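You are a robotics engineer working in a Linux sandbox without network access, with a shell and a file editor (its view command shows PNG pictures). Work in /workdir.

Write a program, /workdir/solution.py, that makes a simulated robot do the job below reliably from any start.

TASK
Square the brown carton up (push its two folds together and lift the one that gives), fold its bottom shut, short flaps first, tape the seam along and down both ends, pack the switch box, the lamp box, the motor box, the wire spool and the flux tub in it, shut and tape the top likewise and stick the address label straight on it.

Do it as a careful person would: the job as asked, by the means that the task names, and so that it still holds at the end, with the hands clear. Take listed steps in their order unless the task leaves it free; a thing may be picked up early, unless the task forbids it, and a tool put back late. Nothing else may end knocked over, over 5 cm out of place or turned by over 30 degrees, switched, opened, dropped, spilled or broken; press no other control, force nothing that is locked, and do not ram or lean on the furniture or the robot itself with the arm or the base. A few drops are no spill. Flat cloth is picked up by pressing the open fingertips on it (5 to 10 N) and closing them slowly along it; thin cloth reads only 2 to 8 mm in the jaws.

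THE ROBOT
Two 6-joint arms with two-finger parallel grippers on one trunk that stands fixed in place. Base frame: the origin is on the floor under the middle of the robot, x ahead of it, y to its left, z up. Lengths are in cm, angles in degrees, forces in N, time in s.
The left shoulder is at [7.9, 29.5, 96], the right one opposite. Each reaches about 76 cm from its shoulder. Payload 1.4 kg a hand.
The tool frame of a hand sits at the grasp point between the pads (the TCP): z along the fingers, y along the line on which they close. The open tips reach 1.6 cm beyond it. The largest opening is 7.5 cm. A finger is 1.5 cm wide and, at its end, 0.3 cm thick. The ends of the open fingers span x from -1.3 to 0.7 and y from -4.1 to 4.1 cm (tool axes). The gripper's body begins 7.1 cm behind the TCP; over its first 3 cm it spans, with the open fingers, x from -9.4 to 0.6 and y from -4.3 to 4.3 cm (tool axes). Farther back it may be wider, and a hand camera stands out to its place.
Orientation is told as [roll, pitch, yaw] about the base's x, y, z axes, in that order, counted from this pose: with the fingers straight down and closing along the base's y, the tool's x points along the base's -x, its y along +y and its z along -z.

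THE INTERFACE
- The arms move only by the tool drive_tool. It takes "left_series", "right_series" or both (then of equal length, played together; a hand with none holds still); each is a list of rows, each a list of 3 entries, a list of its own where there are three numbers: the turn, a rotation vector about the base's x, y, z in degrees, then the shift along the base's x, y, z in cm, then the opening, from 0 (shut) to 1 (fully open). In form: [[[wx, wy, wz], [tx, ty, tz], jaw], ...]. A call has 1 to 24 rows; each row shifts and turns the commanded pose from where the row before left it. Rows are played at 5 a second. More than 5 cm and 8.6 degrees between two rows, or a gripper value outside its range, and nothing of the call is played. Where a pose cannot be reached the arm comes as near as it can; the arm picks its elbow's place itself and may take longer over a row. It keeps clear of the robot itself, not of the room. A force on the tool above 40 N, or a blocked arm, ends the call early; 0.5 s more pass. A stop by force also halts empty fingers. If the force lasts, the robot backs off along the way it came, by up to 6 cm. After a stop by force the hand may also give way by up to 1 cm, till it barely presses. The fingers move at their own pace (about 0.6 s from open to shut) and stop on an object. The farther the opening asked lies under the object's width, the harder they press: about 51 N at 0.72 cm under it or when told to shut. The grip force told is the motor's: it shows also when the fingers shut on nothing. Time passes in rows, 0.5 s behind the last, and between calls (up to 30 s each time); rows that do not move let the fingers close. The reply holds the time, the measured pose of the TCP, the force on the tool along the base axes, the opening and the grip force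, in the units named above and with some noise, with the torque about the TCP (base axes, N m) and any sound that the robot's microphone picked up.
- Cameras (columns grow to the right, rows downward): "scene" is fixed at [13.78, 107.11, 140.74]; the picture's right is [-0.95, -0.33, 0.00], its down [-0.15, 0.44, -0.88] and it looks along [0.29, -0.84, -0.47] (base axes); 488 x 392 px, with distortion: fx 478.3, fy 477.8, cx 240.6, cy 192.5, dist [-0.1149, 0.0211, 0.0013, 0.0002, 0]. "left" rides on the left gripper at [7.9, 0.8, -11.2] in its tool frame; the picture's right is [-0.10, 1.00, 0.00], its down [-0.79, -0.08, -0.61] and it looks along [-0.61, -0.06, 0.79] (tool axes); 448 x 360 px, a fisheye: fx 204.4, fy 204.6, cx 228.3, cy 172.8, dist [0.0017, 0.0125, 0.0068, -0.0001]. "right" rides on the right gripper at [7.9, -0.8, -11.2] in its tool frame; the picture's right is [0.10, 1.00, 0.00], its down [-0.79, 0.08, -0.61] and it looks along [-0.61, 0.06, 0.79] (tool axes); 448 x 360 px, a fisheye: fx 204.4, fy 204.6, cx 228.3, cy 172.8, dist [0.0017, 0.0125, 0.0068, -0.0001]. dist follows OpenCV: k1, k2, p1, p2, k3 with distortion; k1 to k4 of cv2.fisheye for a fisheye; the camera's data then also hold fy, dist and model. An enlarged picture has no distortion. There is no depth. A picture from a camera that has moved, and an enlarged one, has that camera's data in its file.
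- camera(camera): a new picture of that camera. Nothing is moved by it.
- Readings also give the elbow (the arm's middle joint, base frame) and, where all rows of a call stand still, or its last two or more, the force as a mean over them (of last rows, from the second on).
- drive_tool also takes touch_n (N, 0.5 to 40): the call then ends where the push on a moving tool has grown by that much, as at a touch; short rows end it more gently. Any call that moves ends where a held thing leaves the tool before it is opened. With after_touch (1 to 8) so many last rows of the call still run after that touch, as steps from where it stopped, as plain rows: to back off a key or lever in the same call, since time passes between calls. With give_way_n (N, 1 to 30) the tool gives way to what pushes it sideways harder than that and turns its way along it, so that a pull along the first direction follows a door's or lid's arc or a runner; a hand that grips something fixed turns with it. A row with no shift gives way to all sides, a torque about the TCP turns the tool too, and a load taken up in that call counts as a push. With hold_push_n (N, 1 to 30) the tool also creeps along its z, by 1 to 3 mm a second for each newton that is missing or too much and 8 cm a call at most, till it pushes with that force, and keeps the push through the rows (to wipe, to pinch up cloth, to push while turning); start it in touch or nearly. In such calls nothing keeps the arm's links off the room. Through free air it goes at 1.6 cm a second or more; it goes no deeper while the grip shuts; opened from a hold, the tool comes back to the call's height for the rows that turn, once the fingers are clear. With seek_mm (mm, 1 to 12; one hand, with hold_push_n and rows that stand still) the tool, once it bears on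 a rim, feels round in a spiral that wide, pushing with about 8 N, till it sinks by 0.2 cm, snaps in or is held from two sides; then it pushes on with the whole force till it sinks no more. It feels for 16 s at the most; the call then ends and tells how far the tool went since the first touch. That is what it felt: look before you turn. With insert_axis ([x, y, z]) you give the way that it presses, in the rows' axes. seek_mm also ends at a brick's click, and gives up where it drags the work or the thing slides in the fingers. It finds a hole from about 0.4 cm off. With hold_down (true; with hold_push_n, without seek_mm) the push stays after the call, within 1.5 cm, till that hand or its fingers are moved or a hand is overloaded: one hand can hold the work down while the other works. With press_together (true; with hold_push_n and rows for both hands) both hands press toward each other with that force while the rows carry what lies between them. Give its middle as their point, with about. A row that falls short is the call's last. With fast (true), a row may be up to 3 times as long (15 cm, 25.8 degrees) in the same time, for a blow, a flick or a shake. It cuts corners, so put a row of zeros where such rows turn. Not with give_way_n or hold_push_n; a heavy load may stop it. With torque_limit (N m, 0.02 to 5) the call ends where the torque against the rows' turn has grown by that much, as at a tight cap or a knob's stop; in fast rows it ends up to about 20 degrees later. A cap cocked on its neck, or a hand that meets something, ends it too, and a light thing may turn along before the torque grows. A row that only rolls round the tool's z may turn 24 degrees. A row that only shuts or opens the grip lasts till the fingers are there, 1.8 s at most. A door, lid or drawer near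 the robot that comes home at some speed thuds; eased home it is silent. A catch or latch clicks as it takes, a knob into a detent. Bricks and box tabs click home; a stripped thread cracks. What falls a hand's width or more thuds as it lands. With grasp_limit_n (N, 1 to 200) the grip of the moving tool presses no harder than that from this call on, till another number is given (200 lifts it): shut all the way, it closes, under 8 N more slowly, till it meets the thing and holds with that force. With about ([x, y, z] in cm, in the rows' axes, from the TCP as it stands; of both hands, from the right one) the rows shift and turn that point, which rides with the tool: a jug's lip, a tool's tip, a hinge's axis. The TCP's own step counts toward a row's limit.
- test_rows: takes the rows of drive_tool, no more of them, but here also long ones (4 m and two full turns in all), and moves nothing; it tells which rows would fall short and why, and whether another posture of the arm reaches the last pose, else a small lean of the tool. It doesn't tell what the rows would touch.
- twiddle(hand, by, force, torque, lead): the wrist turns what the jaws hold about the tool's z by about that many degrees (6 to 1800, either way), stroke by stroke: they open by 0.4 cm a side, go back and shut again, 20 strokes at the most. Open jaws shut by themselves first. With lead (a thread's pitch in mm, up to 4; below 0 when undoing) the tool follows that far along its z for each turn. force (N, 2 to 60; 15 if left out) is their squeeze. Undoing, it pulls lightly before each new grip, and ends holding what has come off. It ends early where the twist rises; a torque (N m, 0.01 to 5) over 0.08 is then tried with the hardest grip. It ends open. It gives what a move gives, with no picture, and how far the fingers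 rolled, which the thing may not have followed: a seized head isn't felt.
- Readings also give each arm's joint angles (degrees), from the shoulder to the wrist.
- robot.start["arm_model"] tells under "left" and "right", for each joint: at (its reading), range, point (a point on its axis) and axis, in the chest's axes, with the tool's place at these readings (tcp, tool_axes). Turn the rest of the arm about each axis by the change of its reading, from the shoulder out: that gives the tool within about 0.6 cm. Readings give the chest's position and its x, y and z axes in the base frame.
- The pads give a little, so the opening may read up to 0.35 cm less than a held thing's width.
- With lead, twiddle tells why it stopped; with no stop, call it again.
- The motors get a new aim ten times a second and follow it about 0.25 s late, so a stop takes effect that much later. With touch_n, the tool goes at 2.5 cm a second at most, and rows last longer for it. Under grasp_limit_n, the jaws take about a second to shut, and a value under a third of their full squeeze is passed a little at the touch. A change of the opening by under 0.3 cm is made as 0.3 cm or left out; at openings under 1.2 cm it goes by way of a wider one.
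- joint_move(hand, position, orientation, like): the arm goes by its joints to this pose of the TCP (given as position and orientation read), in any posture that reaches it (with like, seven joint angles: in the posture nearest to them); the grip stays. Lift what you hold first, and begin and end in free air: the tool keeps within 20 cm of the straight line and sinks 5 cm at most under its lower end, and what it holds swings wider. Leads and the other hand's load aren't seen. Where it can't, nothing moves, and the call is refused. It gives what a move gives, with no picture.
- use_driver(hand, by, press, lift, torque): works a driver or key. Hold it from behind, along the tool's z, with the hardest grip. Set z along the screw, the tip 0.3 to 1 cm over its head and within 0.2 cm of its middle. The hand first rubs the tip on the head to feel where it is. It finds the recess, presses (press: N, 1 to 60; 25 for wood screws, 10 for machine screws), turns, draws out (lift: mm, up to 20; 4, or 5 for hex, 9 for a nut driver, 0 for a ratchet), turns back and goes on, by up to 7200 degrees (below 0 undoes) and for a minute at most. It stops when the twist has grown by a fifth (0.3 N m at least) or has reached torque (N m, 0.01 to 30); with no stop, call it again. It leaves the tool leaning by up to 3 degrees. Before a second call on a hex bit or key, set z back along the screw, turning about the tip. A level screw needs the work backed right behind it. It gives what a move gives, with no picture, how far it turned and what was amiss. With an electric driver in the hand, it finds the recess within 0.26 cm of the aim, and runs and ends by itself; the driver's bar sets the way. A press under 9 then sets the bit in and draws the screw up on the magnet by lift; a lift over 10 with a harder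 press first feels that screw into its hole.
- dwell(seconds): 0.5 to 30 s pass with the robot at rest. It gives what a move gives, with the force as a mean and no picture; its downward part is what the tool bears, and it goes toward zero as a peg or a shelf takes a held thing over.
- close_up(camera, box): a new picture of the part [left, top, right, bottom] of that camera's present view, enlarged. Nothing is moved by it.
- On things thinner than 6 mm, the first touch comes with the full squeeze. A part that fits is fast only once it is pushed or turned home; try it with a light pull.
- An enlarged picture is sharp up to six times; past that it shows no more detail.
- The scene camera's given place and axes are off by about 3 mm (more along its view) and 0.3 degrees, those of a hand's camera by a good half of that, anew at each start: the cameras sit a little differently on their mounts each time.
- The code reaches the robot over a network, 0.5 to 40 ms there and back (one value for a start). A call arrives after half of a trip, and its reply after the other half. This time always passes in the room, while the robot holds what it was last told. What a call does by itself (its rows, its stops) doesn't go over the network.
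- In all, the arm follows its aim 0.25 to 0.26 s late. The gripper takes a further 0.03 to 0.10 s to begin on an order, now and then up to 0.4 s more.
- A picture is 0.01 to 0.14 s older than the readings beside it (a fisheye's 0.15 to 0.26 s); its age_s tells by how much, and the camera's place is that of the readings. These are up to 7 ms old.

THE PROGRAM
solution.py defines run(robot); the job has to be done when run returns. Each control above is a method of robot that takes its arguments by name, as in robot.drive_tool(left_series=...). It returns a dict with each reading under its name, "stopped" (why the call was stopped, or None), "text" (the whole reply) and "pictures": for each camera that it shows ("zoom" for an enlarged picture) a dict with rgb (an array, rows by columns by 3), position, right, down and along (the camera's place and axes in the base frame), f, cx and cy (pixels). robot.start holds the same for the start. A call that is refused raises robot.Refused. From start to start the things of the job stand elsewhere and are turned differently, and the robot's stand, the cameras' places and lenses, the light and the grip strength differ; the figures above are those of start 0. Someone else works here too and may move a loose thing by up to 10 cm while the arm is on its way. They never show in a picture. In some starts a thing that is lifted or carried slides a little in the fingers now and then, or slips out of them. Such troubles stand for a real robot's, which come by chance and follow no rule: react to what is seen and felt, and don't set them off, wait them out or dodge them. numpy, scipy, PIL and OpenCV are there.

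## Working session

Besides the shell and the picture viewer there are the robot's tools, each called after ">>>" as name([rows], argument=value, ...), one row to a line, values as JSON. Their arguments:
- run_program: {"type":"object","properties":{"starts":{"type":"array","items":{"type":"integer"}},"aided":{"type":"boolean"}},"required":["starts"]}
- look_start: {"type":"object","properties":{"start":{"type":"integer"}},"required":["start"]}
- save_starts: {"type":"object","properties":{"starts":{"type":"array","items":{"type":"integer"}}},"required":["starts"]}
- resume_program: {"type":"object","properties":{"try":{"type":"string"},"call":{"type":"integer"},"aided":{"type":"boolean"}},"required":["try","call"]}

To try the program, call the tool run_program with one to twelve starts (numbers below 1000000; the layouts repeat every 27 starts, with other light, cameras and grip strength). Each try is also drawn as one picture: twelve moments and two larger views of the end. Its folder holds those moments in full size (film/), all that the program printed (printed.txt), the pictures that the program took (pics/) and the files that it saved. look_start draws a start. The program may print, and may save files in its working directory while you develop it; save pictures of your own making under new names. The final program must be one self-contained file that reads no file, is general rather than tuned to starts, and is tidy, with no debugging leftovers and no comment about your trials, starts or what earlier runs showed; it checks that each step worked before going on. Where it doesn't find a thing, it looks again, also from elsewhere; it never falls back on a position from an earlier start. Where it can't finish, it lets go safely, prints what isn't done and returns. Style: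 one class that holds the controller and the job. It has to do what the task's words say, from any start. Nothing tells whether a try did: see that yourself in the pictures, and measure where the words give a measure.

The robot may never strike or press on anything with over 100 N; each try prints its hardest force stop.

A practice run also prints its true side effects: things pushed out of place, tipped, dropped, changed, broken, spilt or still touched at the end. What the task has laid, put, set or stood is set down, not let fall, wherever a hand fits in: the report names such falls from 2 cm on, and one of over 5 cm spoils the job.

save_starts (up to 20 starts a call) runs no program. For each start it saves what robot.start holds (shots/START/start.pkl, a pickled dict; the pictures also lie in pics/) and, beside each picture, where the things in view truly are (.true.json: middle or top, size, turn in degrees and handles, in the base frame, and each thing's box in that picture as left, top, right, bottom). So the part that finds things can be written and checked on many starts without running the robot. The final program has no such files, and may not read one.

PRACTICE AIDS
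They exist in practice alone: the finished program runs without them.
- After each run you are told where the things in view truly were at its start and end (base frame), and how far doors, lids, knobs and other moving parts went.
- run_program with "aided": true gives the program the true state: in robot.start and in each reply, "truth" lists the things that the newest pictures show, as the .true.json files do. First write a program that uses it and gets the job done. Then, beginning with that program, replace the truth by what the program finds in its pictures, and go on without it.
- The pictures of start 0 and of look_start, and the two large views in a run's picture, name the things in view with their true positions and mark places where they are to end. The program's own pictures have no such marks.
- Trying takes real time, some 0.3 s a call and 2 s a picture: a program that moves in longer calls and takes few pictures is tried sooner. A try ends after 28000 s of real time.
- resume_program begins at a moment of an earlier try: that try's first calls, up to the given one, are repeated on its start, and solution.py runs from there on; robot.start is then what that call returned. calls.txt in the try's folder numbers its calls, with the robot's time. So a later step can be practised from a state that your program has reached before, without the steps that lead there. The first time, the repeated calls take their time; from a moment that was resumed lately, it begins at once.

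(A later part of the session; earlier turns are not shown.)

>>> run_program(starts=[10828,11099,12154,13235,14316,15397,16479,17560])

```text
start 10828: the program ran to its end; ended at 1225 s after 653 calls; force stops 0; side effects: none; picture: runs/125_start10828/film.png
truly, at the start (base frame, cm): brown carton middle [52.3, 15.6, 74.2], turned -91.0 degrees; switch box middle [48.5, 40.3, 75.6], turned -82.0 degrees; brown carton inside top [47.3, 15.6, 81.8], turned -91.0 degrees; lamp box middle [56.7, 44.8, 75.7], turned 7.0 degrees; motor box middle [56.8, 37.1, 76.1], turned 2.0 degrees; wire spool middle [40.7, 43.7, 75.8], turned 95.0 degrees; flux tub middle [41.6, 35.7, 76.3], turned -85.0 degrees; address label middle [60.3, -36.1, 81.5], turned -87.0 degrees; brown carton back bottom flap middle [42.8, 0.7, 75.1], turned to 0.0 degrees (shut 90.0, open 0.0); brown carton front bottom flap middle [42.9, 15.7, 74.2], turned to 0.0 degrees (shut 90.0, open 0.0); brown carton back wall middle [52.1, 0.6, 75.1], turned to 178.0 degrees (shut 90.0, open 0.0); brown carton left bottom flap middle [43.3, 18.7, 74.8], turned to 0.0 degrees (shut 90.0, open 0.0); blue tape gun middle [51.7, -18.1, 76.9], turned 11.0 degrees; brown carton left wall middle [52.3, 18.6, 74.8], turned to 2.0 degrees (shut 90.0, open 0.0); brown carton back top flap middle [61.5, 0.5, 75.1], turned to 0.0 degrees (shut 90.0, open 0.0); order tray middle [49.0, 40.3, 74.6], turned -85.0 degrees
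truly, at the end (base frame, cm): brown carton middle [49.4, 9.1, 79.7], turned -31.0 degrees; address label middle [43.4, -1.7, 85.5], turned -120.0 degrees; order tray middle [49.0, 40.3, 74.6], turned -85.0 degrees; brown carton left wall middle [36.6, 7.8, 79.7], turned to 87.4 degrees (shut 90.0, open 0.0); brown carton left top flap middle [39.9, 5.9, 84.9], turned to 90.6 degrees (shut 90.0, open 0.0); blue tape gun middle [51.0, -18.9, 76.9], turned 11.0 degrees; label feeder middle [64.1, -35.9, 77.7], turned -87.0 degrees; brown carton front top flap middle [47.4, 5.8, 85.3], turned to 90.1 degrees (shut 90.0, open 0.0); brown carton back wall middle [42.1, -4.5, 79.7], turned to 92.6 degrees (shut 90.0, open 0.0)
truly, parts that move: brown carton back bottom flap turns from 90 (shut) to 0 (open) degrees: 0 at the start, -13.5 to 90.4 on the way, 90 at the end; brown carton front bottom flap turns from 90 (shut) to 0 (open) degrees: 0 at the start, -2.7 to 90.3 on the way, 90 at the end; brown carton back wall turns from 90 (shut) to 0 (open) degrees: 178 at the start, 45 to 178 on the way, 92.6 at the end; brown carton left bottom flap turns from 90 (shut) to 0 (open) degrees: 0 at the start, 0 to 156.5 on the way, 89.7 at the end; brown carton left wall turns from 90 (shut) to 0 (open) degrees: 2 at the start, 2 to 135 on the way, 87.4 at the end; brown carton back top flap turns from 90 (shut) to 0 (open) degrees: 0 at the start, -1.1 to 90.5 on the way, 90.2 at the end; brown carton left top flap turns from 90 (shut) to 0 (open) degrees: 0 at the start, -82.8 to 160.8 on the way, 90.6 at the end; brown carton front top flap turns from 90 (shut) to 0 (open) degrees: 0 at the start, -14.2 to 90.3 on the way, 90.1 at the end
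The label sits 1 degrees off straight.
The carton is packed, taped and labelled.

start 11099: the program ran to its end; ended at 1235 s after 660 calls; force stops 0; side effects: none; picture: runs/125_start11099/film.png
truly, at the start (base frame, cm): brown carton middle [46.4, 21.2, 74.2], turned -77.0 degrees; switch box middle [41.8, 46.7, 75.6], turned 110.0 degrees; brown carton inside top [41.6, 20.1, 81.8], turned -77.0 degrees; lamp box middle [34.8, 40.6, 75.7], turned -161.0 degrees; motor box middle [33.0, 48.0, 76.1], turned -166.0 degrees; wire spool middle [50.1, 45.1, 75.8], turned -73.0 degrees; flux tub middle [47.6, 52.7, 76.3], turned 107.0 degrees; address label middle [49.0, -30.8, 81.5], turned -85.0 degrees; brown carton back bottom flap middle [40.6, 4.5, 75.1], turned to 0.0 degrees (shut 90.0, open 0.0); brown carton right bottom flap middle [41.6, 1.6, 74.4], turned to -0.0 degrees (shut 90.0, open 0.0); brown carton front bottom flap middle [37.3, 19.1, 74.2], turned to 0.0 degrees (shut 90.0, open 0.0); brown carton left bottom flap middle [37.0, 22.1, 74.8], turned to 0.0 degrees (shut 90.0, open 0.0); brown carton back wall middle [49.7, 6.6, 75.1], turned to 178.0 degrees (shut 90.0, open 0.0); order tray middle [41.3, 46.6, 74.6], turned 107.0 degrees; brown carton left wall middle [45.8, 24.1, 74.8], turned to 2.0 degrees (shut 90.0, open 0.0); blue tape gun middle [47.9, -14.2, 76.9], turned 0.0 degrees
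truly, at the end (base frame, cm): brown carton middle [50.9, 14.2, 79.7], turned -26.0 degrees; address label middle [46.0, 3.4, 85.5], turned -115.0 degrees; order tray middle [41.3, 46.6, 74.6], turned 107.0 degrees; label feeder middle [52.7, -30.4, 77.7], turned -85.0 degrees; brown carton left top flap middle [41.8, 10.2, 84.8], turned to 91.3 degrees (shut 90.0, open 0.0); brown carton left wall middle [38.3, 11.7, 79.7], turned to 87.4 degrees (shut 90.0, open 0.0); brown carton front top flap middle [49.3, 10.7, 85.3], turned to 90.1 degrees (shut 90.0, open 0.0); blue tape gun middle [47.8, -14.2, 76.9], turned -1.0 degrees; brown carton back top flap middle [46.5, 3.5, 85.3], turned to 90.1 degrees (shut 90.0, open 0.0); brown carton front bottom flap middle [49.3, 10.7, 74.2], turned to 90.0 degrees (shut 90.0, open 0.0)
truly, parts that move: brown carton back bottom flap turns from 90 (shut) to 0 (open) degrees: 0 at the start, -14.6 to 90.4 on the way, 89.9 at the end; brown carton right bottom flap turns from 90 (shut) to 0 (open) degrees: -0 at the start, -0 to 162.8 on the way, 89.7 at the end; brown carton front bottom flap turns from 90 (shut) to 0 (open) degrees: 0 at the start, -2.6 to 90.3 on the way, 90 at the end; brown carton left bottom flap turns from 90 (shut) to 0 (open) degrees: 0 at the start, 0 to 156.5 on the way, 89.7 at the end; brown carton back wall turns from 90 (shut) to 0 (open) degrees: 178 at the start, 45 to 178 on the way, 92.6 at the end; brown carton left wall turns from 90 (shut) to 0 (open) degrees: 2 at the start, 2 to 135 on the way, 87.4 at the end; brown carton left top flap turns from 90 (shut) to 0 (open) degrees: 0 at the start, -82 to 161.7 on the way, 91.3 at the end; brown carton front top flap turns from 90 (shut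) to 0 (open) degrees: 0 at the start, -13.5 to 90.3 on the way, 90.1 at the end
The label sits 1 degrees off straight.
The carton is packed, taped and labelled.

start 12154: the program ran to its end; ended at 1222 s after 668 calls; force stops 0; side effects: none; picture: runs/125_start12154/film.png
truly, at the start (base frame, cm): brown carton middle [43.4, 7.3, 74.2], turned -98.0 degrees; switch box middle [41.4, 31.9, 75.6], turned -86.0 degrees; brown carton inside top [38.5, 8.0, 81.8], turned -98.0 degrees; lamp box middle [49.9, 35.8, 75.7], turned 3.0 degrees; motor box middle [49.4, 28.2, 76.1], turned -2.0 degrees; wire spool middle [33.9, 35.8, 75.8], turned 91.0 degrees; flux tub middle [34.1, 27.8, 76.3], turned -89.0 degrees; address label middle [46.7, -44.9, 81.5], turned -87.0 degrees; label feeder middle [50.5, -44.7, 77.7], turned -87.0 degrees; blue tape gun middle [48.4, -28.0, 76.9], turned 4.0 degrees; order tray middle [41.9, 31.9, 74.6], turned -89.0 degrees; brown carton right bottom flap middle [31.9, -9.2, 74.4], turned to -0.0 degrees (shut 90.0, open 0.0); brown carton right wall middle [40.8, -10.5, 74.4], turned to 2.0 degrees (shut 90.0, open 0.0); brown carton back bottom flap middle [31.9, -6.1, 75.1], turned to 0.0 degrees (shut 90.0, open 0.0); brown carton back wall middle [41.2, -7.5, 75.1], turned to 178.0 degrees (shut 90.0, open 0.0); brown carton back top flap middle [50.5, -8.9, 75.1], turned to 0.0 degrees (shut 90.0, open 0.0)
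truly, at the end (base frame, cm): brown carton middle [47.6, 6.7, 79.7], turned -32.0 degrees; address label middle [41.0, -3.8, 85.5], turned -121.0 degrees; order tray middle [41.9, 31.9, 74.6], turned -89.0 degrees; label feeder middle [50.6, -44.7, 77.7], turned -87.0 degrees; blue tape gun middle [46.7, -28.3, 76.9], turned 3.0 degrees; orange t-shirt middle [58.9, 54.7, 77.1], its own corners (two of the hem, then the upper outer ends) [[62.1, 55.8, 74.9], [59.5, 56.5, 74.1], [53.1, 63.3, 74.1], [61.6, 44.7, 74.2]], the middle of its top edge [54.5, 53.0, 74.2], 21% lying open; brown carton left wall middle [34.7, 5.7, 79.7], turned to 87.6 degrees (shut 90.0, open 0.0); brown carton left top flap middle [38.0, 3.8, 84.7], turned to 92.6 degrees (shut 90.0, open 0.0); brown carton back wall middle [39.9, -6.6, 79.7], turned to 92.4 degrees (shut 90.0, open 0.0); brown carton back top flap middle [41.9, -3.4, 85.3], turned to 90.2 degrees (shut 90.0, open 0.0); brown carton front top flap middle [45.6, 3.5, 85.3], turned to 90.2 degrees (shut 90.0, open 0.0)
truly, parts that move: brown carton right bottom flap turns from 90 (shut) to 0 (open) degrees: -0 at the start, -0 to 161.1 on the way, 89.7 at the end; brown carton right wall turns from 90 (shut) to 0 (open) degrees: 2 at the start, 2 to 135 on the way, 87.6 at the end; brown carton back bottom flap turns from 90 (shut) to 0 (open) degrees: 0 at the start, -15.5 to 90.4 on the way, 90 at the end; brown carton back wall turns from 90 (shut) to 0 (open) degrees: 178 at the start, 45 to 178 on the way, 92.4 at the end; brown carton back top flap turns from 90 (shut) to 0 (open) degrees: 0 at the start, -1.1 to 90.4 on the way, 90.2 at the end; brown carton left bottom flap turns from 90 (shut) to 0 (open) degrees: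 0 at the start, 0 to 158.4 on the way, 89.7 at the end; brown carton left wall turns from 90 (shut) to 0 (open) degrees: 2 at the start, 2 to 135 on the way, 87.6 at the end; brown carton front bottom flap turns from 90 (shut) to 0 (open) degrees: 0 at the start, -2 to 90.3 on the way, 90 at the end
The label sits 2 degrees off straight.
The carton is packed, taped and labelled.

start 13235: the program ran to its end; ended at 1313 s after 708 calls; force stops 0; side effects: none; picture: runs/125_start13235/film.png
truly, at the start (base frame, cm): brown carton middle [40.9, 3.3, 74.2], turned 8.0 degrees; switch box middle [43.6, 30.4, 75.6], turned -84.0 degrees; brown carton inside top [41.5, -1.6, 81.8], turned 8.0 degrees; lamp box middle [51.9, 34.6, 75.7], turned 5.0 degrees; motor box middle [51.7, 27.0, 76.1], turned 0.0 degrees; wire spool middle [35.9, 34.1, 75.8], turned 93.0 degrees; flux tub middle [36.5, 26.1, 76.3], turned -87.0 degrees; address label middle [49.4, -48.6, 81.5], turned -75.0 degrees; brown carton left bottom flap middle [39.1, -6.0, 74.8], turned to 0.0 degrees (shut 90.0, open 0.0); brown carton left wall middle [37.9, 2.9, 74.8], turned to 2.0 degrees (shut 90.0, open 0.0); brown carton front bottom flap middle [42.1, -6.0, 74.2], turned to 0.0 degrees (shut 90.0, open 0.0); brown carton left top flap middle [36.7, 11.8, 74.8], turned to 0.0 degrees (shut 90.0, open 0.0); brown carton front top flap middle [39.6, 12.6, 74.2], turned to 0.0 degrees (shut 90.0, open 0.0); order tray middle [44.1, 30.4, 74.6], turned -87.0 degrees; brown carton back bottom flap middle [57.0, -3.9, 75.1], turned to 0.0 degrees (shut 90.0, open 0.0); brown carton back wall middle [55.7, 5.4, 75.1], turned to 178.0 degrees (shut 90.0, open 0.0)
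truly, at the end (base frame, cm): brown carton middle [43.9, 7.8, 79.7], turned -9.0 degrees; address label middle [42.5, -3.8, 85.5], turned -99.0 degrees; order tray middle [44.1, 30.4, 74.6], turned -87.0 degrees; blue tape gun middle [47.7, -32.3, 76.9], turned 0.0 degrees; label feeder middle [53.1, -47.6, 77.7], turned -75.0 degrees; orange t-shirt middle [58.9, 54.7, 77.1], its own corners (two of the hem, then the upper outer ends) [[62.1, 55.8, 74.9], [59.5, 56.5, 74.1], [53.1, 63.3, 74.1], [61.6, 44.7, 74.2]], the middle of its top edge [54.5, 53.0, 74.2], 21% lying open; brown carton back wall middle [42.2, -7.5, 79.7], turned to 92.6 degrees (shut 90.0, open 0.0); brown carton back top flap middle [42.8, -3.7, 85.3], turned to 90.1 degrees (shut 90.0, open 0.0); brown carton front top flap middle [43.3, 4.0, 85.3], turned to 90.1 degrees (shut 90.0, open 0.0); brown carton left top flap middle [36.3, 1.3, 84.6], turned to 94.1 degrees (shut 90.0, open 0.0); brown carton left wall middle [32.5, 1.7, 79.7], turned to 87.4 degrees (shut 90.0, open 0.0)
truly, parts that move: brown carton left bottom flap turns from 90 (shut) to 0 (open) degrees: 0 at the start, 0 to 157.1 on the way, 89.7 at the end; brown carton left wall turns from 90 (shut) to 0 (open) degrees: 2 at the start, 2 to 135 on the way, 87.4 at the end; brown carton front bottom flap turns from 90 (shut) to 0 (open) degrees: 0 at the start, -3.3 to 90.3 on the way, 90.2 at the end; brown carton left top flap turns from 90 (shut) to 0 (open) degrees: 0 at the start, -79.2 to 168.4 on the way, 94.1 at the end; brown carton front top flap turns from 90 (shut) to 0 (open) degrees: 0 at the start, -15.3 to 90.4 on the way, 90.1 at the end; brown carton back bottom flap turns from 90 (shut) to 0 (open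) degrees: 0 at the start, -14.1 to 90.3 on the way, 90 at the end; brown carton back wall turns from 90 (shut) to 0 (open) degrees: 178 at the start, 45 to 178 on the way, 92.6 at the end; brown carton back top flap turns from 90 (shut) to 0 (open) degrees: 0 at the start, -1.6 to 90.4 on the way, 90.1 at the end
The label sits 0 degrees off straight.
The carton is packed, taped and labelled.

start 14316: the program ran to its end; ended at 1282 s after 698 calls; force stops 0; side effects: none; picture: runs/125_start14316/film.png
truly, at the start (base frame, cm): brown carton middle [50.3, 11.3, 74.2], turned -59.0 degrees; switch box middle [48.7, 37.0, 75.6], turned -95.0 degrees; brown carton inside top [46.0, 8.8, 81.8], turned -59.0 degrees; lamp box middle [57.7, 39.5, 75.7], turned -6.0 degrees; motor box middle [56.1, 32.1, 76.1], turned -11.0 degrees; wire spool middle [41.9, 42.1, 75.8], turned 82.0 degrees; flux tub middle [40.9, 34.2, 76.3], turned -98.0 degrees; address label middle [47.1, -41.5, 81.5], turned -119.0 degrees; brown carton front bottom flap middle [42.2, 6.5, 74.2], turned to 0.0 degrees (shut 90.0, open 0.0); brown carton left bottom flap middle [41.0, 9.3, 74.8], turned to 0.0 degrees (shut 90.0, open 0.0); brown carton back bottom flap middle [49.8, -6.4, 75.1], turned to 0.0 degrees (shut 90.0, open 0.0); brown carton left wall middle [48.8, 13.9, 74.8], turned to 2.0 degrees (shut 90.0, open 0.0); brown carton back wall middle [57.9, -1.6, 75.1], turned to 178.0 degrees (shut 90.0, open 0.0); blue tape gun middle [52.1, -26.4, 76.9], turned 1.0 degrees; order tray middle [49.2, 37.0, 74.6], turned -98.0 degrees; brown carton left top flap middle [56.5, 18.5, 74.8], turned to 0.0 degrees (shut 90.0, open 0.0)
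truly, at the end (base frame, cm): brown carton middle [47.6, 6.0, 79.7], turned -34.0 degrees; address label middle [40.8, -4.2, 85.5], turned -123.0 degrees; label feeder middle [50.4, -43.4, 77.7], turned -119.0 degrees; order tray middle [49.2, 37.0, 74.6], turned -98.0 degrees; blue tape gun middle [51.0, -26.7, 76.9], turned 0.0 degrees; brown carton back wall middle [39.4, -7.0, 79.7], turned to 92.6 degrees (shut 90.0, open 0.0); brown carton left wall middle [34.7, 5.5, 79.7], turned to 87.4 degrees (shut 90.0, open 0.0); brown carton left top flap middle [37.9, 3.5, 84.7], turned to 92.9 degrees (shut 90.0, open 0.0); brown carton back top flap middle [41.6, -3.9, 85.3], turned to 90.1 degrees (shut 90.0, open 0.0); brown carton front top flap middle [45.4, 2.9, 85.3], turned to 90.2 degrees (shut 90.0, open 0.0); brown carton right top flap middle [49.1, -4.5, 84.8], turned to 91.5 degrees (shut 90.0, open 0.0); orange t-shirt middle [63.9, 59.7, 77.1], its own corners (two of the hem, then the upper outer ends) [[67.1, 60.8, 74.9], [64.5, 61.5, 74.1], [58.1, 68.3, 74.1], [66.6, 49.7, 74.2]], the middle of its top edge [59.5, 58.0, 74.2], 21% lying open
truly, parts that move: brown carton front bottom flap turns from 90 (shut) to 0 (open) degrees: 0 at the start, -2.9 to 90.4 on the way, 90 at the end; brown carton left bottom flap turns from 90 (shut) to 0 (open) degrees: 0 at the start, 0 to 156 on the way, 89.7 at the end; brown carton back bottom flap turns from 90 (shut) to 0 (open) degrees: 0 at the start, -13.9 to 90.5 on the way, 90 at the end; brown carton left wall turns from 90 (shut) to 0 (open) degrees: 2 at the start, 2 to 135 on the way, 87.4 at the end; brown carton back wall turns from 90 (shut) to 0 (open) degrees: 178 at the start, 45 to 178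 on the way, 92.6 at the end; brown carton left top flap turns from 90 (shut) to 0 (open) degrees: 0 at the start, -81.6 to 164.5 on the way, 92.9 at the end; brown carton front top flap turns from 90 (shut) to 0 (open) degrees: 0 at the start, -16 to 90.4 on the way, 90.2 at the end; brown carton back top flap turns from 90 (shut) to 0 (open) degrees: 0 at the start, -0.5 to 90.4 on the way, 90.1 at the end
Trouble in taping the bottom: the tape gun has turned in the fingers.
The label sits 2 degrees off straight.
The carton is packed, taped and labelled.

start 15397: the program ran to its end; ended at 1413 s after 777 calls; force stops 0; side effects: none; picture: runs/125_start15397/film.png
truly, at the start (base frame, cm): brown carton middle [39.2, 3.6, 74.2], turned -106.0 degrees; switch box middle [38.2, 25.8, 75.6], turned -87.0 degrees; brown carton inside top [34.4, 5.0, 81.8], turned -106.0 degrees; lamp box middle [46.7, 29.6, 75.7], turned 2.0 degrees; motor box middle [46.2, 22.0, 76.1], turned -3.0 degrees; wire spool middle [30.7, 29.9, 75.8], turned 90.0 degrees; flux tub middle [30.9, 21.9, 76.3], turned -90.0 degrees; address label middle [48.1, -51.5, 81.5], turned -92.0 degrees; brown carton back bottom flap middle [25.9, -8.1, 75.1], turned to 0.0 degrees (shut 90.0, open 0.0); brown carton back wall middle [34.9, -10.8, 75.1], turned to 178.0 degrees (shut 90.0, open 0.0); order tray middle [38.7, 25.8, 74.6], turned -90.0 degrees; brown carton front bottom flap middle [30.2, 6.2, 74.2], turned to 0.0 degrees (shut 90.0, open 0.0); brown carton left bottom flap middle [31.4, 9.0, 74.8], turned to 0.0 degrees (shut 90.0, open 0.0); brown carton left wall middle [40.0, 6.5, 74.8], turned to 2.0 degrees (shut 90.0, open 0.0); brown carton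 back top flap middle [43.9, -13.4, 75.1], turned to 0.0 degrees (shut 90.0, open 0.0); brown carton front top flap middle [48.2, 0.9, 74.2], turned to 0.0 degrees (shut 90.0, open 0.0)
truly, at the end (base frame, cm): brown carton middle [46.2, 3.4, 79.8], turned -31.0 degrees; address label middle [39.9, -6.7, 85.5], turned -120.0 degrees; blue tape gun middle [41.3, -33.9, 76.9], turned 8.0 degrees; order tray middle [38.7, 25.8, 74.6], turned -90.0 degrees; label feeder middle [51.9, -51.7, 77.7], turned -92.0 degrees; orange t-shirt middle [53.9, 49.7, 77.1], its own corners (two of the hem, then the upper outer ends) [[57.1, 50.8, 74.9], [54.5, 51.5, 74.1], [48.1, 58.3, 74.1], [56.6, 39.7, 74.2]], the middle of its top edge [49.5, 48.0, 74.2], 21% lying open; brown carton back wall middle [38.8, -10.0, 79.7], turned to 92.6 degrees (shut 90.0, open 0.0); brown carton back top flap middle [40.8, -6.8, 85.3], turned to 90.1 degrees (shut 90.0, open 0.0); brown carton right top flap middle [48.3, -7.0, 84.7], turned to 92.9 degrees (shut 90.0, open 0.0); brown carton right wall middle [51.7, -8.8, 79.7], turned to 87.4 degrees (shut 90.0, open 0.0); brown carton left wall middle [33.4, 2.2, 79.7], turned to 87.4 degrees (shut 90.0, open 0.0); brown carton left top flap middle [36.7, 0.4, 84.8], turned to 92.0 degrees (shut 90.0, open 0.0)
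truly, parts that move: brown carton back bottom flap turns from 90 (shut) to 0 (open) degrees: 0 at the start, -15.6 to 90.4 on the way, 90 at the end; brown carton back wall turns from 90 (shut) to 0 (open) degrees: 178 at the start, 45 to 178 on the way, 92.6 at the end; brown carton front bottom flap turns from 90 (shut) to 0 (open) degrees: 0 at the start, -1.7 to 90.3 on the way, 89.9 at the end; brown carton left bottom flap turns from 90 (shut) to 0 (open) degrees: 0 at the start, 0 to 154 on the way, 89.7 at the end; brown carton left wall turns from 90 (shut) to 0 (open) degrees: 2 at the start, 2 to 135 on the way, 87.4 at the end; brown carton back top flap turns from 90 (shut) to 0 (open) degrees: 0 at the start, -0.7 to 90.4 on the way, 90.1 at the end; brown carton front top flap turns from 90 (shut) to 0 (open) degrees: 0 at the start, -18 to 90.4 on the way, 90.1 at the end; brown carton left top flap turns from 90 (shut) to 0 (open) degrees: 0 at the start, -81.4 to 164.4 on the way, 92 at the end
Trouble in squaring the carton: the carton does not open.
The label sits 2 degrees off straight.
The carton is packed, taped and labelled.

start 16479: the program ran to its end; ended at 1375 s after 736 calls; force stops 0; side effects: none; picture: runs/125_start16479/film.png
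truly, at the start (base frame, cm): brown carton middle [52.2, 11.1, 74.2], turned -93.0 degrees; switch box middle [54.5, 35.5, 75.6], turned -87.0 degrees; brown carton inside top [47.2, 11.3, 81.8], turned -93.0 degrees; lamp box middle [63.0, 39.3, 75.7], turned 2.0 degrees; motor box middle [62.5, 31.7, 76.1], turned -3.0 degrees; wire spool middle [47.0, 39.5, 75.8], turned 90.0 degrees; flux tub middle [47.2, 31.5, 76.3], turned -90.0 degrees; address label middle [54.4, -43.1, 81.5], turned -57.0 degrees; brown carton back bottom flap middle [42.1, -3.4, 75.1], turned to 0.0 degrees (shut 90.0, open 0.0); brown carton right bottom flap middle [42.3, -6.5, 74.4], turned to -0.0 degrees (shut 90.0, open 0.0); brown carton front bottom flap middle [42.8, 11.5, 74.2], turned to 0.0 degrees (shut 90.0, open 0.0); brown carton left bottom flap middle [43.4, 14.5, 74.8], turned to 0.0 degrees (shut 90.0, open 0.0); brown carton back wall middle [51.4, -3.9, 75.1], turned to 178.0 degrees (shut 90.0, open 0.0); brown carton left wall middle [52.3, 14.1, 74.8], turned to 2.0 degrees (shut 90.0, open 0.0); brown carton back top flap middle [60.8, -4.4, 75.1], turned to 0.0 degrees (shut 90.0, open 0.0); blue tape gun middle [54.9, -21.8, 76.9], turned -3.0 degrees
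truly, at the end (base frame, cm): brown carton middle [44.2, 7.6, 79.7], turned -3.0 degrees; address label middle [43.4, -4.0, 85.5], turned -91.0 degrees; label feeder middle [57.6, -41.0, 77.7], turned -57.0 degrees; order tray middle [55.0, 35.5, 74.6], turned -90.0 degrees; blue tape gun middle [53.7, -22.7, 76.9], turned -2.0 degrees; brown carton back wall middle [44.1, -7.7, 79.7], turned to 92.6 degrees (shut 90.0, open 0.0); brown carton back top flap middle [44.3, -3.9, 85.3], turned to 90.1 degrees (shut 90.0, open 0.0); brown carton front top flap middle [44.0, 3.8, 85.3], turned to 90.1 degrees (shut 90.0, open 0.0); brown carton left top flap middle [37.3, 0.5, 84.7], turned to 92.9 degrees (shut 90.0, open 0.0)
truly, parts that move: brown carton back bottom flap turns from 90 (shut) to 0 (open) degrees: 0 at the start, -14.8 to 90.3 on the way, 90 at the end; brown carton right bottom flap turns from 90 (shut) to 0 (open) degrees: -0 at the start, -0 to 154.8 on the way, 89.7 at the end; brown carton front bottom flap turns from 90 (shut) to 0 (open) degrees: 0 at the start, -4.1 to 90.3 on the way, 90 at the end; brown carton left bottom flap turns from 90 (shut) to 0 (open) degrees: 0 at the start, 0 to 157.7 on the way, 89.7 at the end; brown carton back wall turns from 90 (shut) to 0 (open) degrees: 178 at the start, 45 to 178 on the way, 92.6 at the end; brown carton left wall turns from 90 (shut) to 0 (open) degrees: 2 at the start, 2 to 135 on the way, 87.4 at the end; brown carton back top flap turns from 90 (shut) to 0 (open) degrees: 0 at the start, -1.5 to 90.4 on the way, 90.1 at the end; brown carton left top flap turns from 90 (shut) to 0 (open) degrees: 0 at the start, -81.3 to 165.6 on the way, 92.9 at the end
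Trouble in packing the switch box: the switch box cannot be grasped.
The label sits 2 degrees off straight.
The carton is packed, taped and labelled.

start 17560: the program ran to its end; ended at 1243 s after 671 calls; force stops 0; side effects: none; picture: runs/125_start17560/film.png
truly, at the start (base frame, cm): brown carton middle [53.0, 18.3, 74.2], turned -102.0 degrees; switch box middle [49.5, 40.9, 75.6], turned -85.0 degrees; brown carton inside top [48.2, 19.3, 81.8], turned -102.0 degrees; lamp box middle [57.9, 44.9, 75.7], turned 4.0 degrees; motor box middle [57.6, 37.3, 76.1], turned -1.0 degrees; wire spool middle [41.9, 44.7, 75.8], turned 92.0 degrees; flux tub middle [42.3, 36.7, 76.3], turned -88.0 degrees; address label middle [57.9, -36.4, 81.5], turned -71.0 degrees; brown carton back bottom flap middle [40.7, 5.6, 75.1], turned to 0.0 degrees (shut 90.0, open 0.0); brown carton right bottom flap middle [40.5, 2.6, 74.4], turned to -0.0 degrees (shut 90.0, open 0.0); brown carton back wall middle [49.9, 3.6, 75.1], turned to 178.0 degrees (shut 90.0, open 0.0); brown carton left bottom flap middle [44.8, 23.1, 74.8], turned to 0.0 degrees (shut 90.0, open 0.0); brown carton front bottom flap middle [43.8, 20.2, 74.2], turned to 0.0 degrees (shut 90.0, open 0.0); order tray middle [50.0, 40.9, 74.6], turned -88.0 degrees; brown carton left wall middle [53.6, 21.3, 74.8], turned to 2.0 degrees (shut 90.0, open 0.0); brown carton back top flap middle [59.1, 1.7, 75.1], turned to 0.0 degrees (shut 90.0, open 0.0)
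truly, at the end (base frame, cm): brown carton middle [50.0, 11.4, 79.7], turned -28.0 degrees; address label middle [44.3, 0.4, 85.5], turned -117.0 degrees; order tray middle [50.0, 40.9, 74.6], turned -88.0 degrees; brown carton left top flap middle [40.7, 7.7, 84.9], turned to 91.0 degrees (shut 90.0, open 0.0); brown carton left wall middle [37.3, 9.3, 79.7], turned to 87.4 degrees (shut 90.0, open 0.0); label feeder middle [61.5, -35.1, 77.7], turned -71.0 degrees; brown carton front top flap middle [48.3, 8.0, 85.3], turned to 90.1 degrees (shut 90.0, open 0.0); blue tape gun middle [53.1, -16.6, 76.9], turned 8.0 degrees
truly, parts that move: brown carton back bottom flap turns from 90 (shut) to 0 (open) degrees: 0 at the start, -14.1 to 90.4 on the way, 90 at the end; brown carton right bottom flap turns from 90 (shut) to 0 (open) degrees: -0 at the start, -0 to 165 on the way, 89.7 at the end; brown carton back wall turns from 90 (shut) to 0 (open) degrees: 178 at the start, 45 to 178 on the way, 92.6 at the end; brown carton left bottom flap turns from 90 (shut) to 0 (open) degrees: 0 at the start, 0 to 153.7 on the way, 89.7 at the end; brown carton front bottom flap turns from 90 (shut) to 0 (open) degrees: 0 at the start, -2 to 90.3 on the way, 90 at the end; brown carton left wall turns from 90 (shut) to 0 (open) degrees: 2 at the start, 2 to 135 on the way, 87.4 at the end; brown carton back top flap turns from 90 (shut) to 0 (open) degrees: 0 at the start, -1 to 90.4 on the way, 90.1 at the end; brown carton left top flap turns from 90 (shut) to 0 (open) degrees: 0 at the start, -82.9 to 162.5 on the way, 91 at the end
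Trouble in clearing the gun away: an arm was stopped: stopped in row 5 (right hand): the held thing left the tool; the commanded pose is now the measured one.
The label sits 1 degrees off straight.
The carton is packed, taped and labelled.
```

```bash
cd /workdir && export OMP_NUM_THREADS=1 OPENBLAS_NUM_THREADS=1 && python ver.py 012 runs/125_start* && ls -la m.png; cat ver.py | head -60
```

```text
-rw-r--r-- 1 agent agent 1496262 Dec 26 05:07 m.png
import sys,glob,json,re,numpy as np
from PIL import Image,ImageDraw
def picks(d):
    P=[(f[:-5]+'.png',f.split('_')[-1][0],json.load(open(f))) for f in sorted(glob.glob(d+'/pics/*.json'),key=lambda f:int(f.split('/')[-1].split('_')[0]))]
    P=[(f,h,np.array(j['position'])) for f,h,j in P if 'position' in j]; s=''.join(x[1] for x in P)
    tape=[m.end()-1 for m in re.finditer('r{5,}(lr)+r',s) if m.start()>30 and P[m.end()-1][2][0]>47]
    ins=[i for i,(f,h,p) in enumerate(P) if h=='l' and p[1]<14 and tape[0]<i<tape[-1] and s[i-1]=='l'][-1]
    bot=[i for i in tape if i<ins][-1]
    return [P[i][0] for i in (bot-2,bot,ins,tape[-1]-2,tape[-1],s.rindex('l'))]
cols=[int(c) for c in sys.argv[1]]; D=sys.argv[2:]; W,H=225,190; per=6//len(cols)
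M=Image.new('RGB',(W*6,H*-(-len(D)//per)))
for n,d in enumerate(D):
    p=picks(d); x,y=W*len(cols)*(n%per),H*(n//per)
    for k,c in enumerate(cols): M.paste(Image.open(p[c]).convert('RGB').crop((94,0,364,228)).resize((W,H),Image.LANCZOS),(x+W*k,y))
    ImageDraw.Draw(M).text((x+3,y+3),d.split('_')[-1],fill='yellow')
M.save('m.png')
```

View /workdir/m.png

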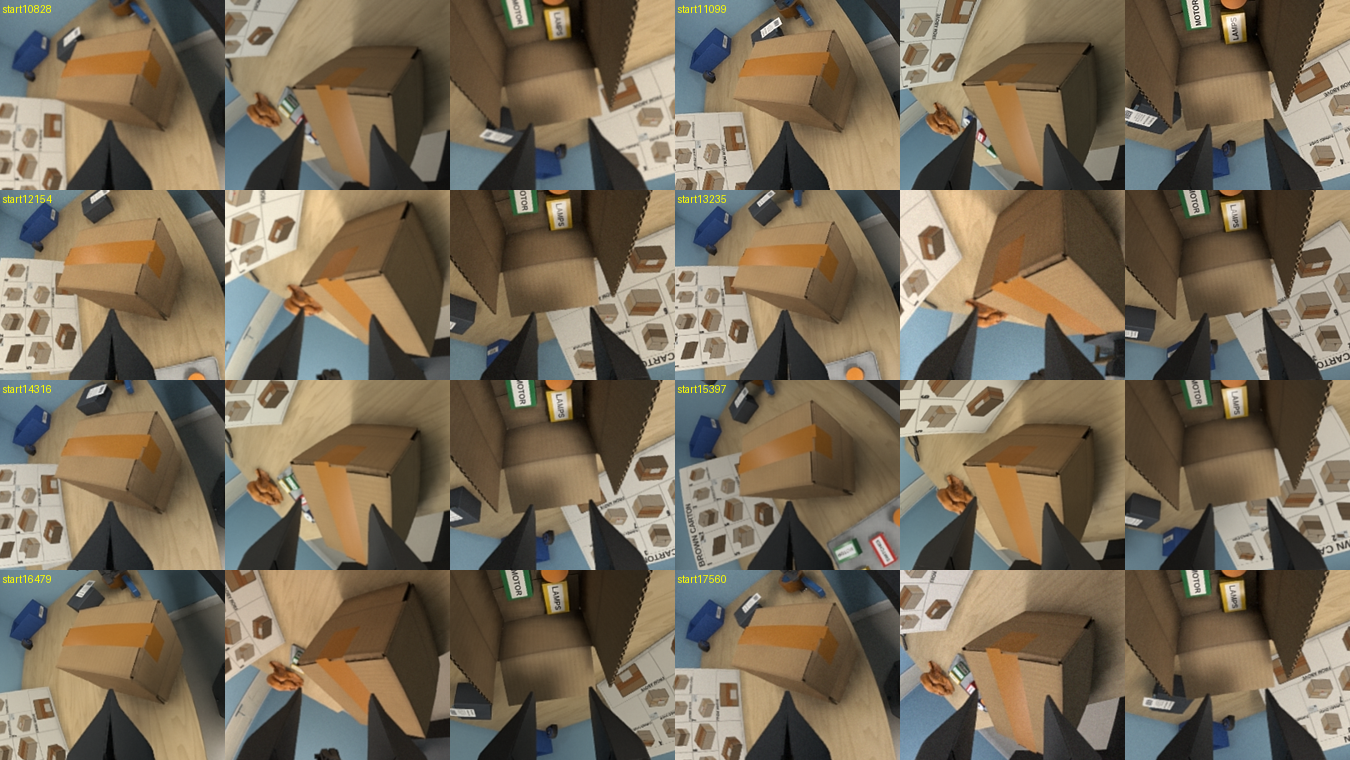

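```bash
cd /workdir && export OMP_NUM_THREADS=1 OPENBLAS_NUM_THREADS=1 && python ver.py 345 runs/125_start* && cp m.png m2.png; for d in runs/125_start*; do echo $d; grep -i "trouble\|not done" $d/printed.txt; done
```

```text
runs/125_start10828
runs/125_start11099
runs/125_start12154
runs/125_start13235
runs/125_start14316
Trouble in taping the bottom: the tape gun has turned in the fingers.
runs/125_start15397
Trouble in squaring the carton: the carton does not open.
runs/125_start16479
Trouble in packing the switch box: the switch box cannot be grasped.
runs/125_start17560
Trouble in clearing the gun away: an arm was stopped: stopped in row 5 (right hand): the held thing left the tool; the commanded pose is now the measured one.
```

View /workdir/m2.png

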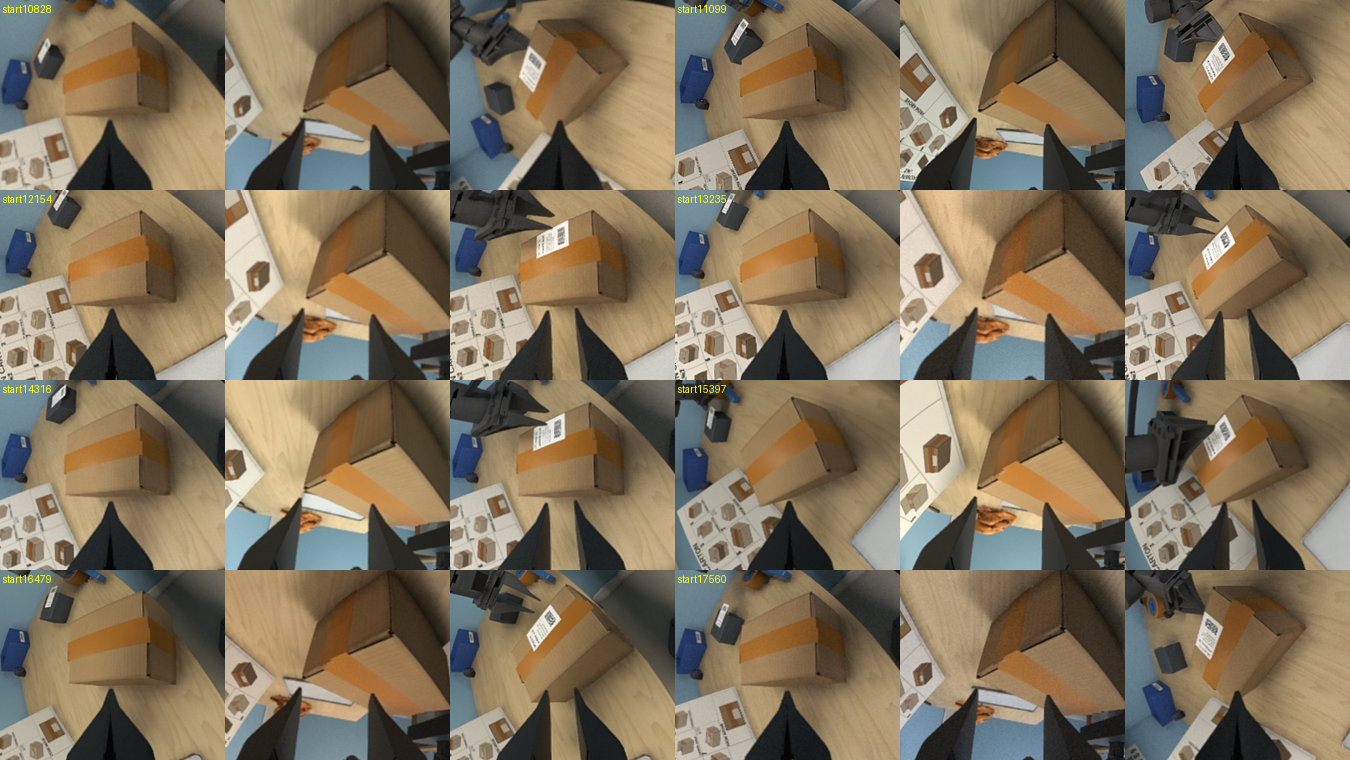

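View /workdir/runs/125_start16479/film.png

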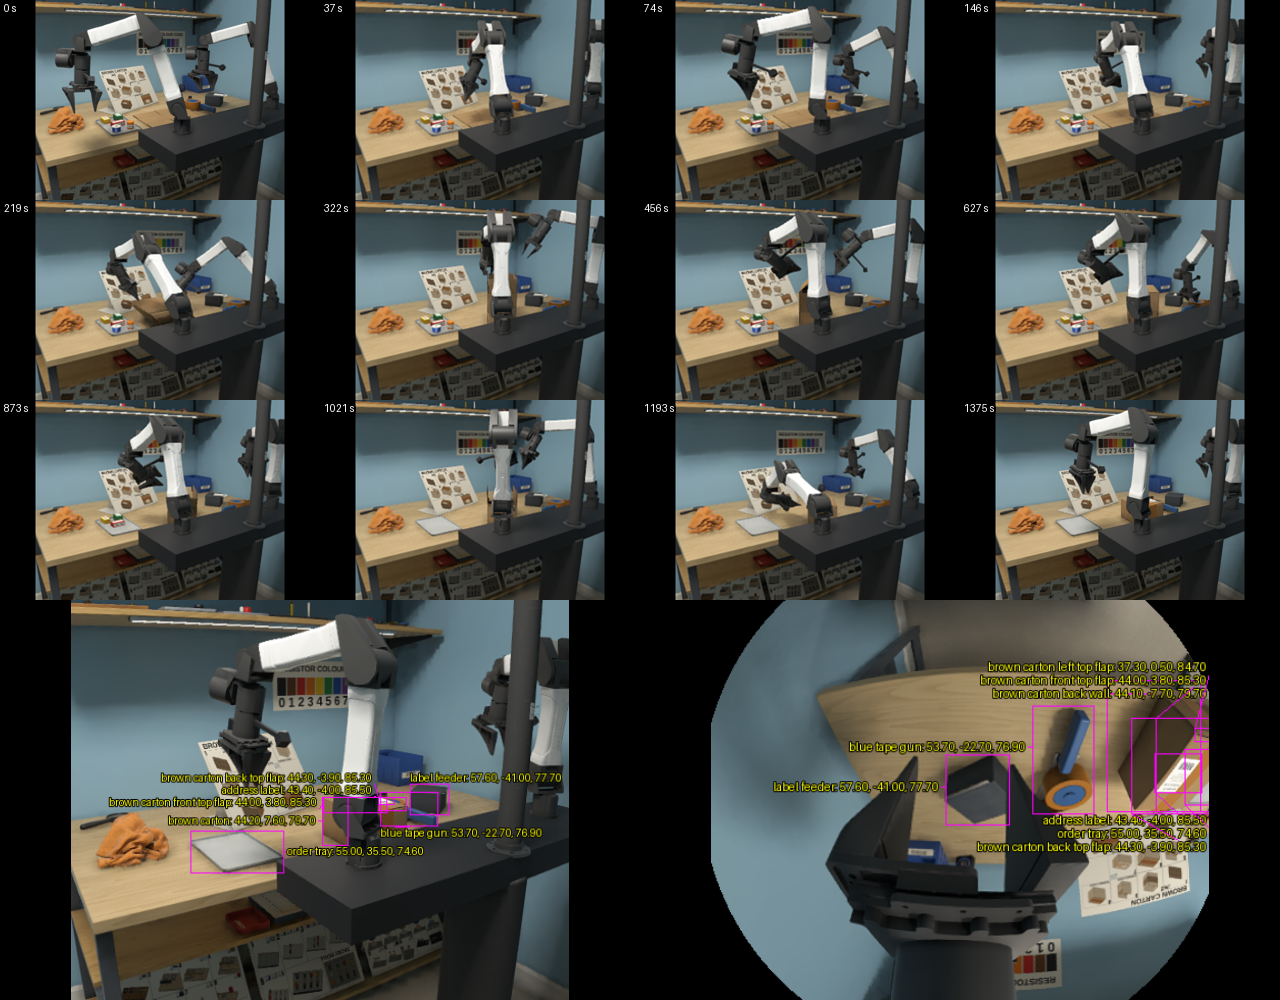

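```bash
cd /workdir && ls runs/125_start16479 && head -5 runs/125_start16479/calls.txt && grep -n "cannot be grasped" -B40 -A25 solution.py | sed -n 1,140p
```

```text
calls.txt
film
film.png
pics
printed.txt
solution.py
1 1.8 s drive_tool
2 5.5 s drive_tool
3 8.2 s drive_tool
4 8.3 s camera
5 11.6 s drive_tool
1228-        flat_room, standing_room = [block(-18, 18, -13.1, 13.1, 0, 1), block(-28, 27, -3, 9.5, 0, 1)], [block(-11.5, 11.5, -10, 13, 0, 1), block(0, 20, -3, 3, 0, 1)]
1229-        spots = []
1230-        for blocks, best, yaw in ((flat_room, (45.5, 0), -90), (standing_room, (max(43, self.edge + 11.5), 0), WORK_YAW)):
1231-            G = grid(span(best[0], 2, 1), span(best[1], 16, 1), [yaw])
1232-            spots.append(G[np.argmin(cramping(flat(*G.T), blocks, boxes, 3) + np.abs(G[:, :2] - best) @ [.6, .3])])
1233-        self.flat_spot, self.spot = spots
1234-        way = slide_way(place_of(self.places['flat carton']), self.flat_spot, flat_room[:1], boxes)
1235-        taken = [box for place in way[::4] for box in placed_blocks(flat(*place), flat_room[:1])]
1236-        taken += placed_blocks(flat(*self.flat_spot), flat_room) + placed_blocks(flat(*self.spot), [block(-15, 15, -13, 13, 0, 1)])
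1237-        T = flat(*grid(np.arange(self.edge, 60, 1.5), np.arange(-75, -15, 1.5), np.arange(-120, 61, 7.5)).T)
1238-        Q, margin = self.reach('right', np.array([shifted(T @ GUN_MIDDLE @ grasp, Z * up) for up in (0, 7) for grasp in (CARRYING_GRASP, TAPING_GRASP)]))
1239-        footing = app(T, [[-3, -3, 0], [-3, 3, 0], [11, -5, 0], [8, 4, 0]])[..., 0].min(-1) - self.edge
1240-        fit_for = np.flatnonzero((margin.min(0) > 3) & (footing > 1))
1241-        folded = np.maximum(Q[:, fit_for, 2].max(0) - 138, 0)
1242-        score = np.minimum(margin.min(0)[fit_for], 12) / 4 + np.minimum(footing[fit_for], 3) / 2 - folded / 6
1243-        score -= cramping(T[fit_for], THINGS['tape gun'].blocks, boxes + taken, 3)
1244-        best = np.argsort(-score)[:200]
1245-        gap = clearance('right', Q[:2, fit_for[best]], hand_balls('right', 6), BODY + boxes).min(0)
1246-        self.gun_spot = T[fit_for[best[np.argmax(score[best] + np.minimum(gap, 3))]]]
1247-
1248-    # ------------------------------------------------------------ the tape gun
1249-
1250-    def take_gun(self, grasp):
1251-        if self.grasp is not None:
1252-            self.free_hand('right')
1253-        for _ in range(4):
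1254-            G = flat(*place_of(self.find('tape gun', 'right'))) @ GUN_MIDDLE
1255-            self.travel('right', shifted(G @ grasp, 7 * Z), .8)
1256-            if not self.still_there('tape gun', 'right'):
1257-                continue
1258-            self.arrive('right', G @ grasp)
1259-            self.grip('right', 0, grasp_limit_n=200)
1260-            if 1.8 < self.width('right') < 3.6:
1261-                self.grasp = inv(G) @ self.tool('right')
1262-                self.load['right'] = load_balls(inv(self.grasp), GUN_BALLS)
1263-                del self.places['tape gun']
1264-                self.drive({'right': self.bearing('right', shifted(G @ self.grasp, 5 * Z))}, 1.5)
1265-                return self.check_gun()
1266-            self.grip('right', .8)
1267-            self.nudge('right', 7 * Z)
1268:        raise RuntimeError('the tape gun cannot be grasped')
1269-
1270-    def check_gun(self):
1271-        """Sees how the gun sits in the fingers, since it may turn in them."""
1272-        if self.width('right') < 1.5:
1273-            raise RuntimeError('the tape gun is lost')
1274-        view, T = self.see('right'), self.tool('right')
1275-        swung = swung_grasp(view, T, self.grasp)
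1276-        self.grasp = fit_grasp(view, T, self.grasp if swung is None else swung)
1277-        self.load['right'] = load_balls(inv(self.grasp), GUN_BALLS)
1278-
1279-    def put_gun(self, place):
1280-        """Lays the gun down; if it hangs further than the hand can make up for, its head lands first."""
1281-        def lying():
1282-            return flat(*place_of(place)) @ GUN_MIDDLE @ leaning(self.grasp, min(lean_of(self.grasp), 42))
1283-
1284-        self.travel('right', shifted(lying(), Z * max(5, .4 * lean_of(self.grasp) - 12)))
1285-        self.check_gun()
1286-        self.drive({'right': [self.bearing('right', shifted(lying(), .7 * Z)), lying()]}, 1)
1287-        if (self.tool('right') - lying())[2, 3] > 2:
1288-            raise RuntimeError('the tape gun does not come down')
1289-        self.grip('right', .8)
1290-        self.grasp, self.load['right'], self.places['tape gun'] = None, NO_LOAD, place
1291-        self.nudge('right', 7 * Z)
1292-
1293-    def clear_gun_away(self):
--
1670-    def plan_place(self, name, pitch, width):
1671-        """The tool's poses from over the carton down to a thing's place in it."""
1672-        (length, breadth, height), S, walls, balls = SIZES[name], rim(self.box), self.inside(), hand_balls('left', width + .8)
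1673-        half = np.array([length + breadth - width, width, height]) / 2
1674-        angles, axes = orientations(yaw_of(S) + np.arange(-30, 31, 10) * (1 if length == breadth else .33), pitch + np.arange(-15, 16, 5), np.arange(-8, 9, 4))
1675-        held = axes @ rpy(0, -pitch, 0).T
1676-        middle = app(S, [*SLOTS[name][:2], .75 - self.box.depth]) + Z * (np.abs(held[:, 2]) @ half)[:, None]
1677-        tips = middle + held[:, :, 2] * (half[2] - PINCH_DEPTH)
1678-        Q, margin = self.reach('left', tip_pose(tips, axes))
1679-        score = np.minimum(margin, 15) / 10 + 3 * np.minimum(clearance('left', Q, balls, walls), 1.3)
1680-        best = np.argmax(score - np.abs(angles - [yaw_of(S), pitch, 0]) @ [.05 * (length > breadth), .067, .067])
1681-        (yaw, pitch, roll), (x, y, z) = angles[best], app(inv(S), tips[best])
1682-        way = [tip_pose(tips[best], axes[best])]
1683-        for up in (3.5, 7, 11, 15, FLAP + 3.5 - z):
1684-            G = grid(x + np.arange(-3, 4) * (up > 4), [y, y * .6 if up > 4 else y], pitch + np.arange(0, 11, 2.5))
1685-            poses = tip_pose(app(S, np.c_[G[:, :2], np.full(len(G), z + up)]), rpy(roll, -G[:, 2], yaw))
1686-            Q, margin = self.reach('left', poses)
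1687-            score = np.minimum(margin, 12) / 3 + 2 * np.minimum(clearance('left', Q, balls, walls), 2) - np.maximum(np.abs(G[:, 0]) - 6, 0)
1688-            best = np.argmax(score - np.abs(G - [x, y, pitch]) @ [.15, .1, .03])
1689-            x, y, pitch = G[best]
1690-            way.append(poses[best])
1691-        return way[::-1]
1692-
1693-    def pick(self, name):
1694-        """Lifts a thing; returns the hand's pitch and the width between the fingers."""
1695-        for _ in range(4):
1696-            T, pitch, width = self.plan_pick(name)
1697-            self.travel('left', shifted(T, 6 * Z), min((width + 2.2) / 7.5, 1))
1698-            if not self.still_there(name, 'left'):
1699-                continue
1700-            self.arrive('left', T)
1701-            self.grip('left', 0, grasp_limit_n=20)
1702-            if abs(self.width('left') - width) < .7:
1703-                self.held = name
1704-                self.load['left'] = load_balls(inv(T) @ self.places.pop(name), np.array([[0, 0, SIZES[name][2] / 2, norm(SIZES[name]) / 2 - .8]]))
1705-                self.nudge('left', 6 * Z, 1.5)
1706-                return pitch, width
1707-            self.grip('left', min((width + 2.2) / 7.5, 1))
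1708-            self.nudge('left', 6 * Z)
1709-            self.find(name, 'left')
1710:        raise RuntimeError('the %s cannot be grasped' % name)
1711-
1712-    def put_in(self, name, pitch, width):
1713-        way = self.plan_place(name, pitch, width)
1714-        self.travel('left', way[0])
1715-        self.drive({'left': way[1:-1] + [shifted(way[-1], Z)]}, 2)
1716-        if self.width('left') < width - 1:
1717-            raise RuntimeError('the %s is lost' % name)
1718-        self.drive({'left': shifted(way[-1], .1 * Z)}, .5, 1)
1719-        self.grip('left', (width + 1) / 7.5)
1720-        self.held, self.load['left'] = None, NO_LOAD
1721-        self.drive({'left': way[-2::-1]}, 2)
1722-
1723-    def in_carton(self, name):
1724-        """Whether a thing shows on the carton's floor, from where the hand is or else from over the middle."""
1725-        S, views = rim(self.box), [self.see('left')]
1726-        for elevation in (None, 90, 105):
1727-            if elevation:
1728-                views.append(self.look('left', app(S, -9 * Z), 32, yaw_of(S), elevation, 8))
1729-            T = locate(views[-1:], name, area_round(S, 12), TABLE + .8)
1730-            if T is not None and (np.abs(app(inv(S), T[:3, 3])[:2]) < [10, 7]).all():
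1731-                return True
1732-        return False
1733-
1734-    def pack(self, name):
1735-        self.set_carton_right()
```

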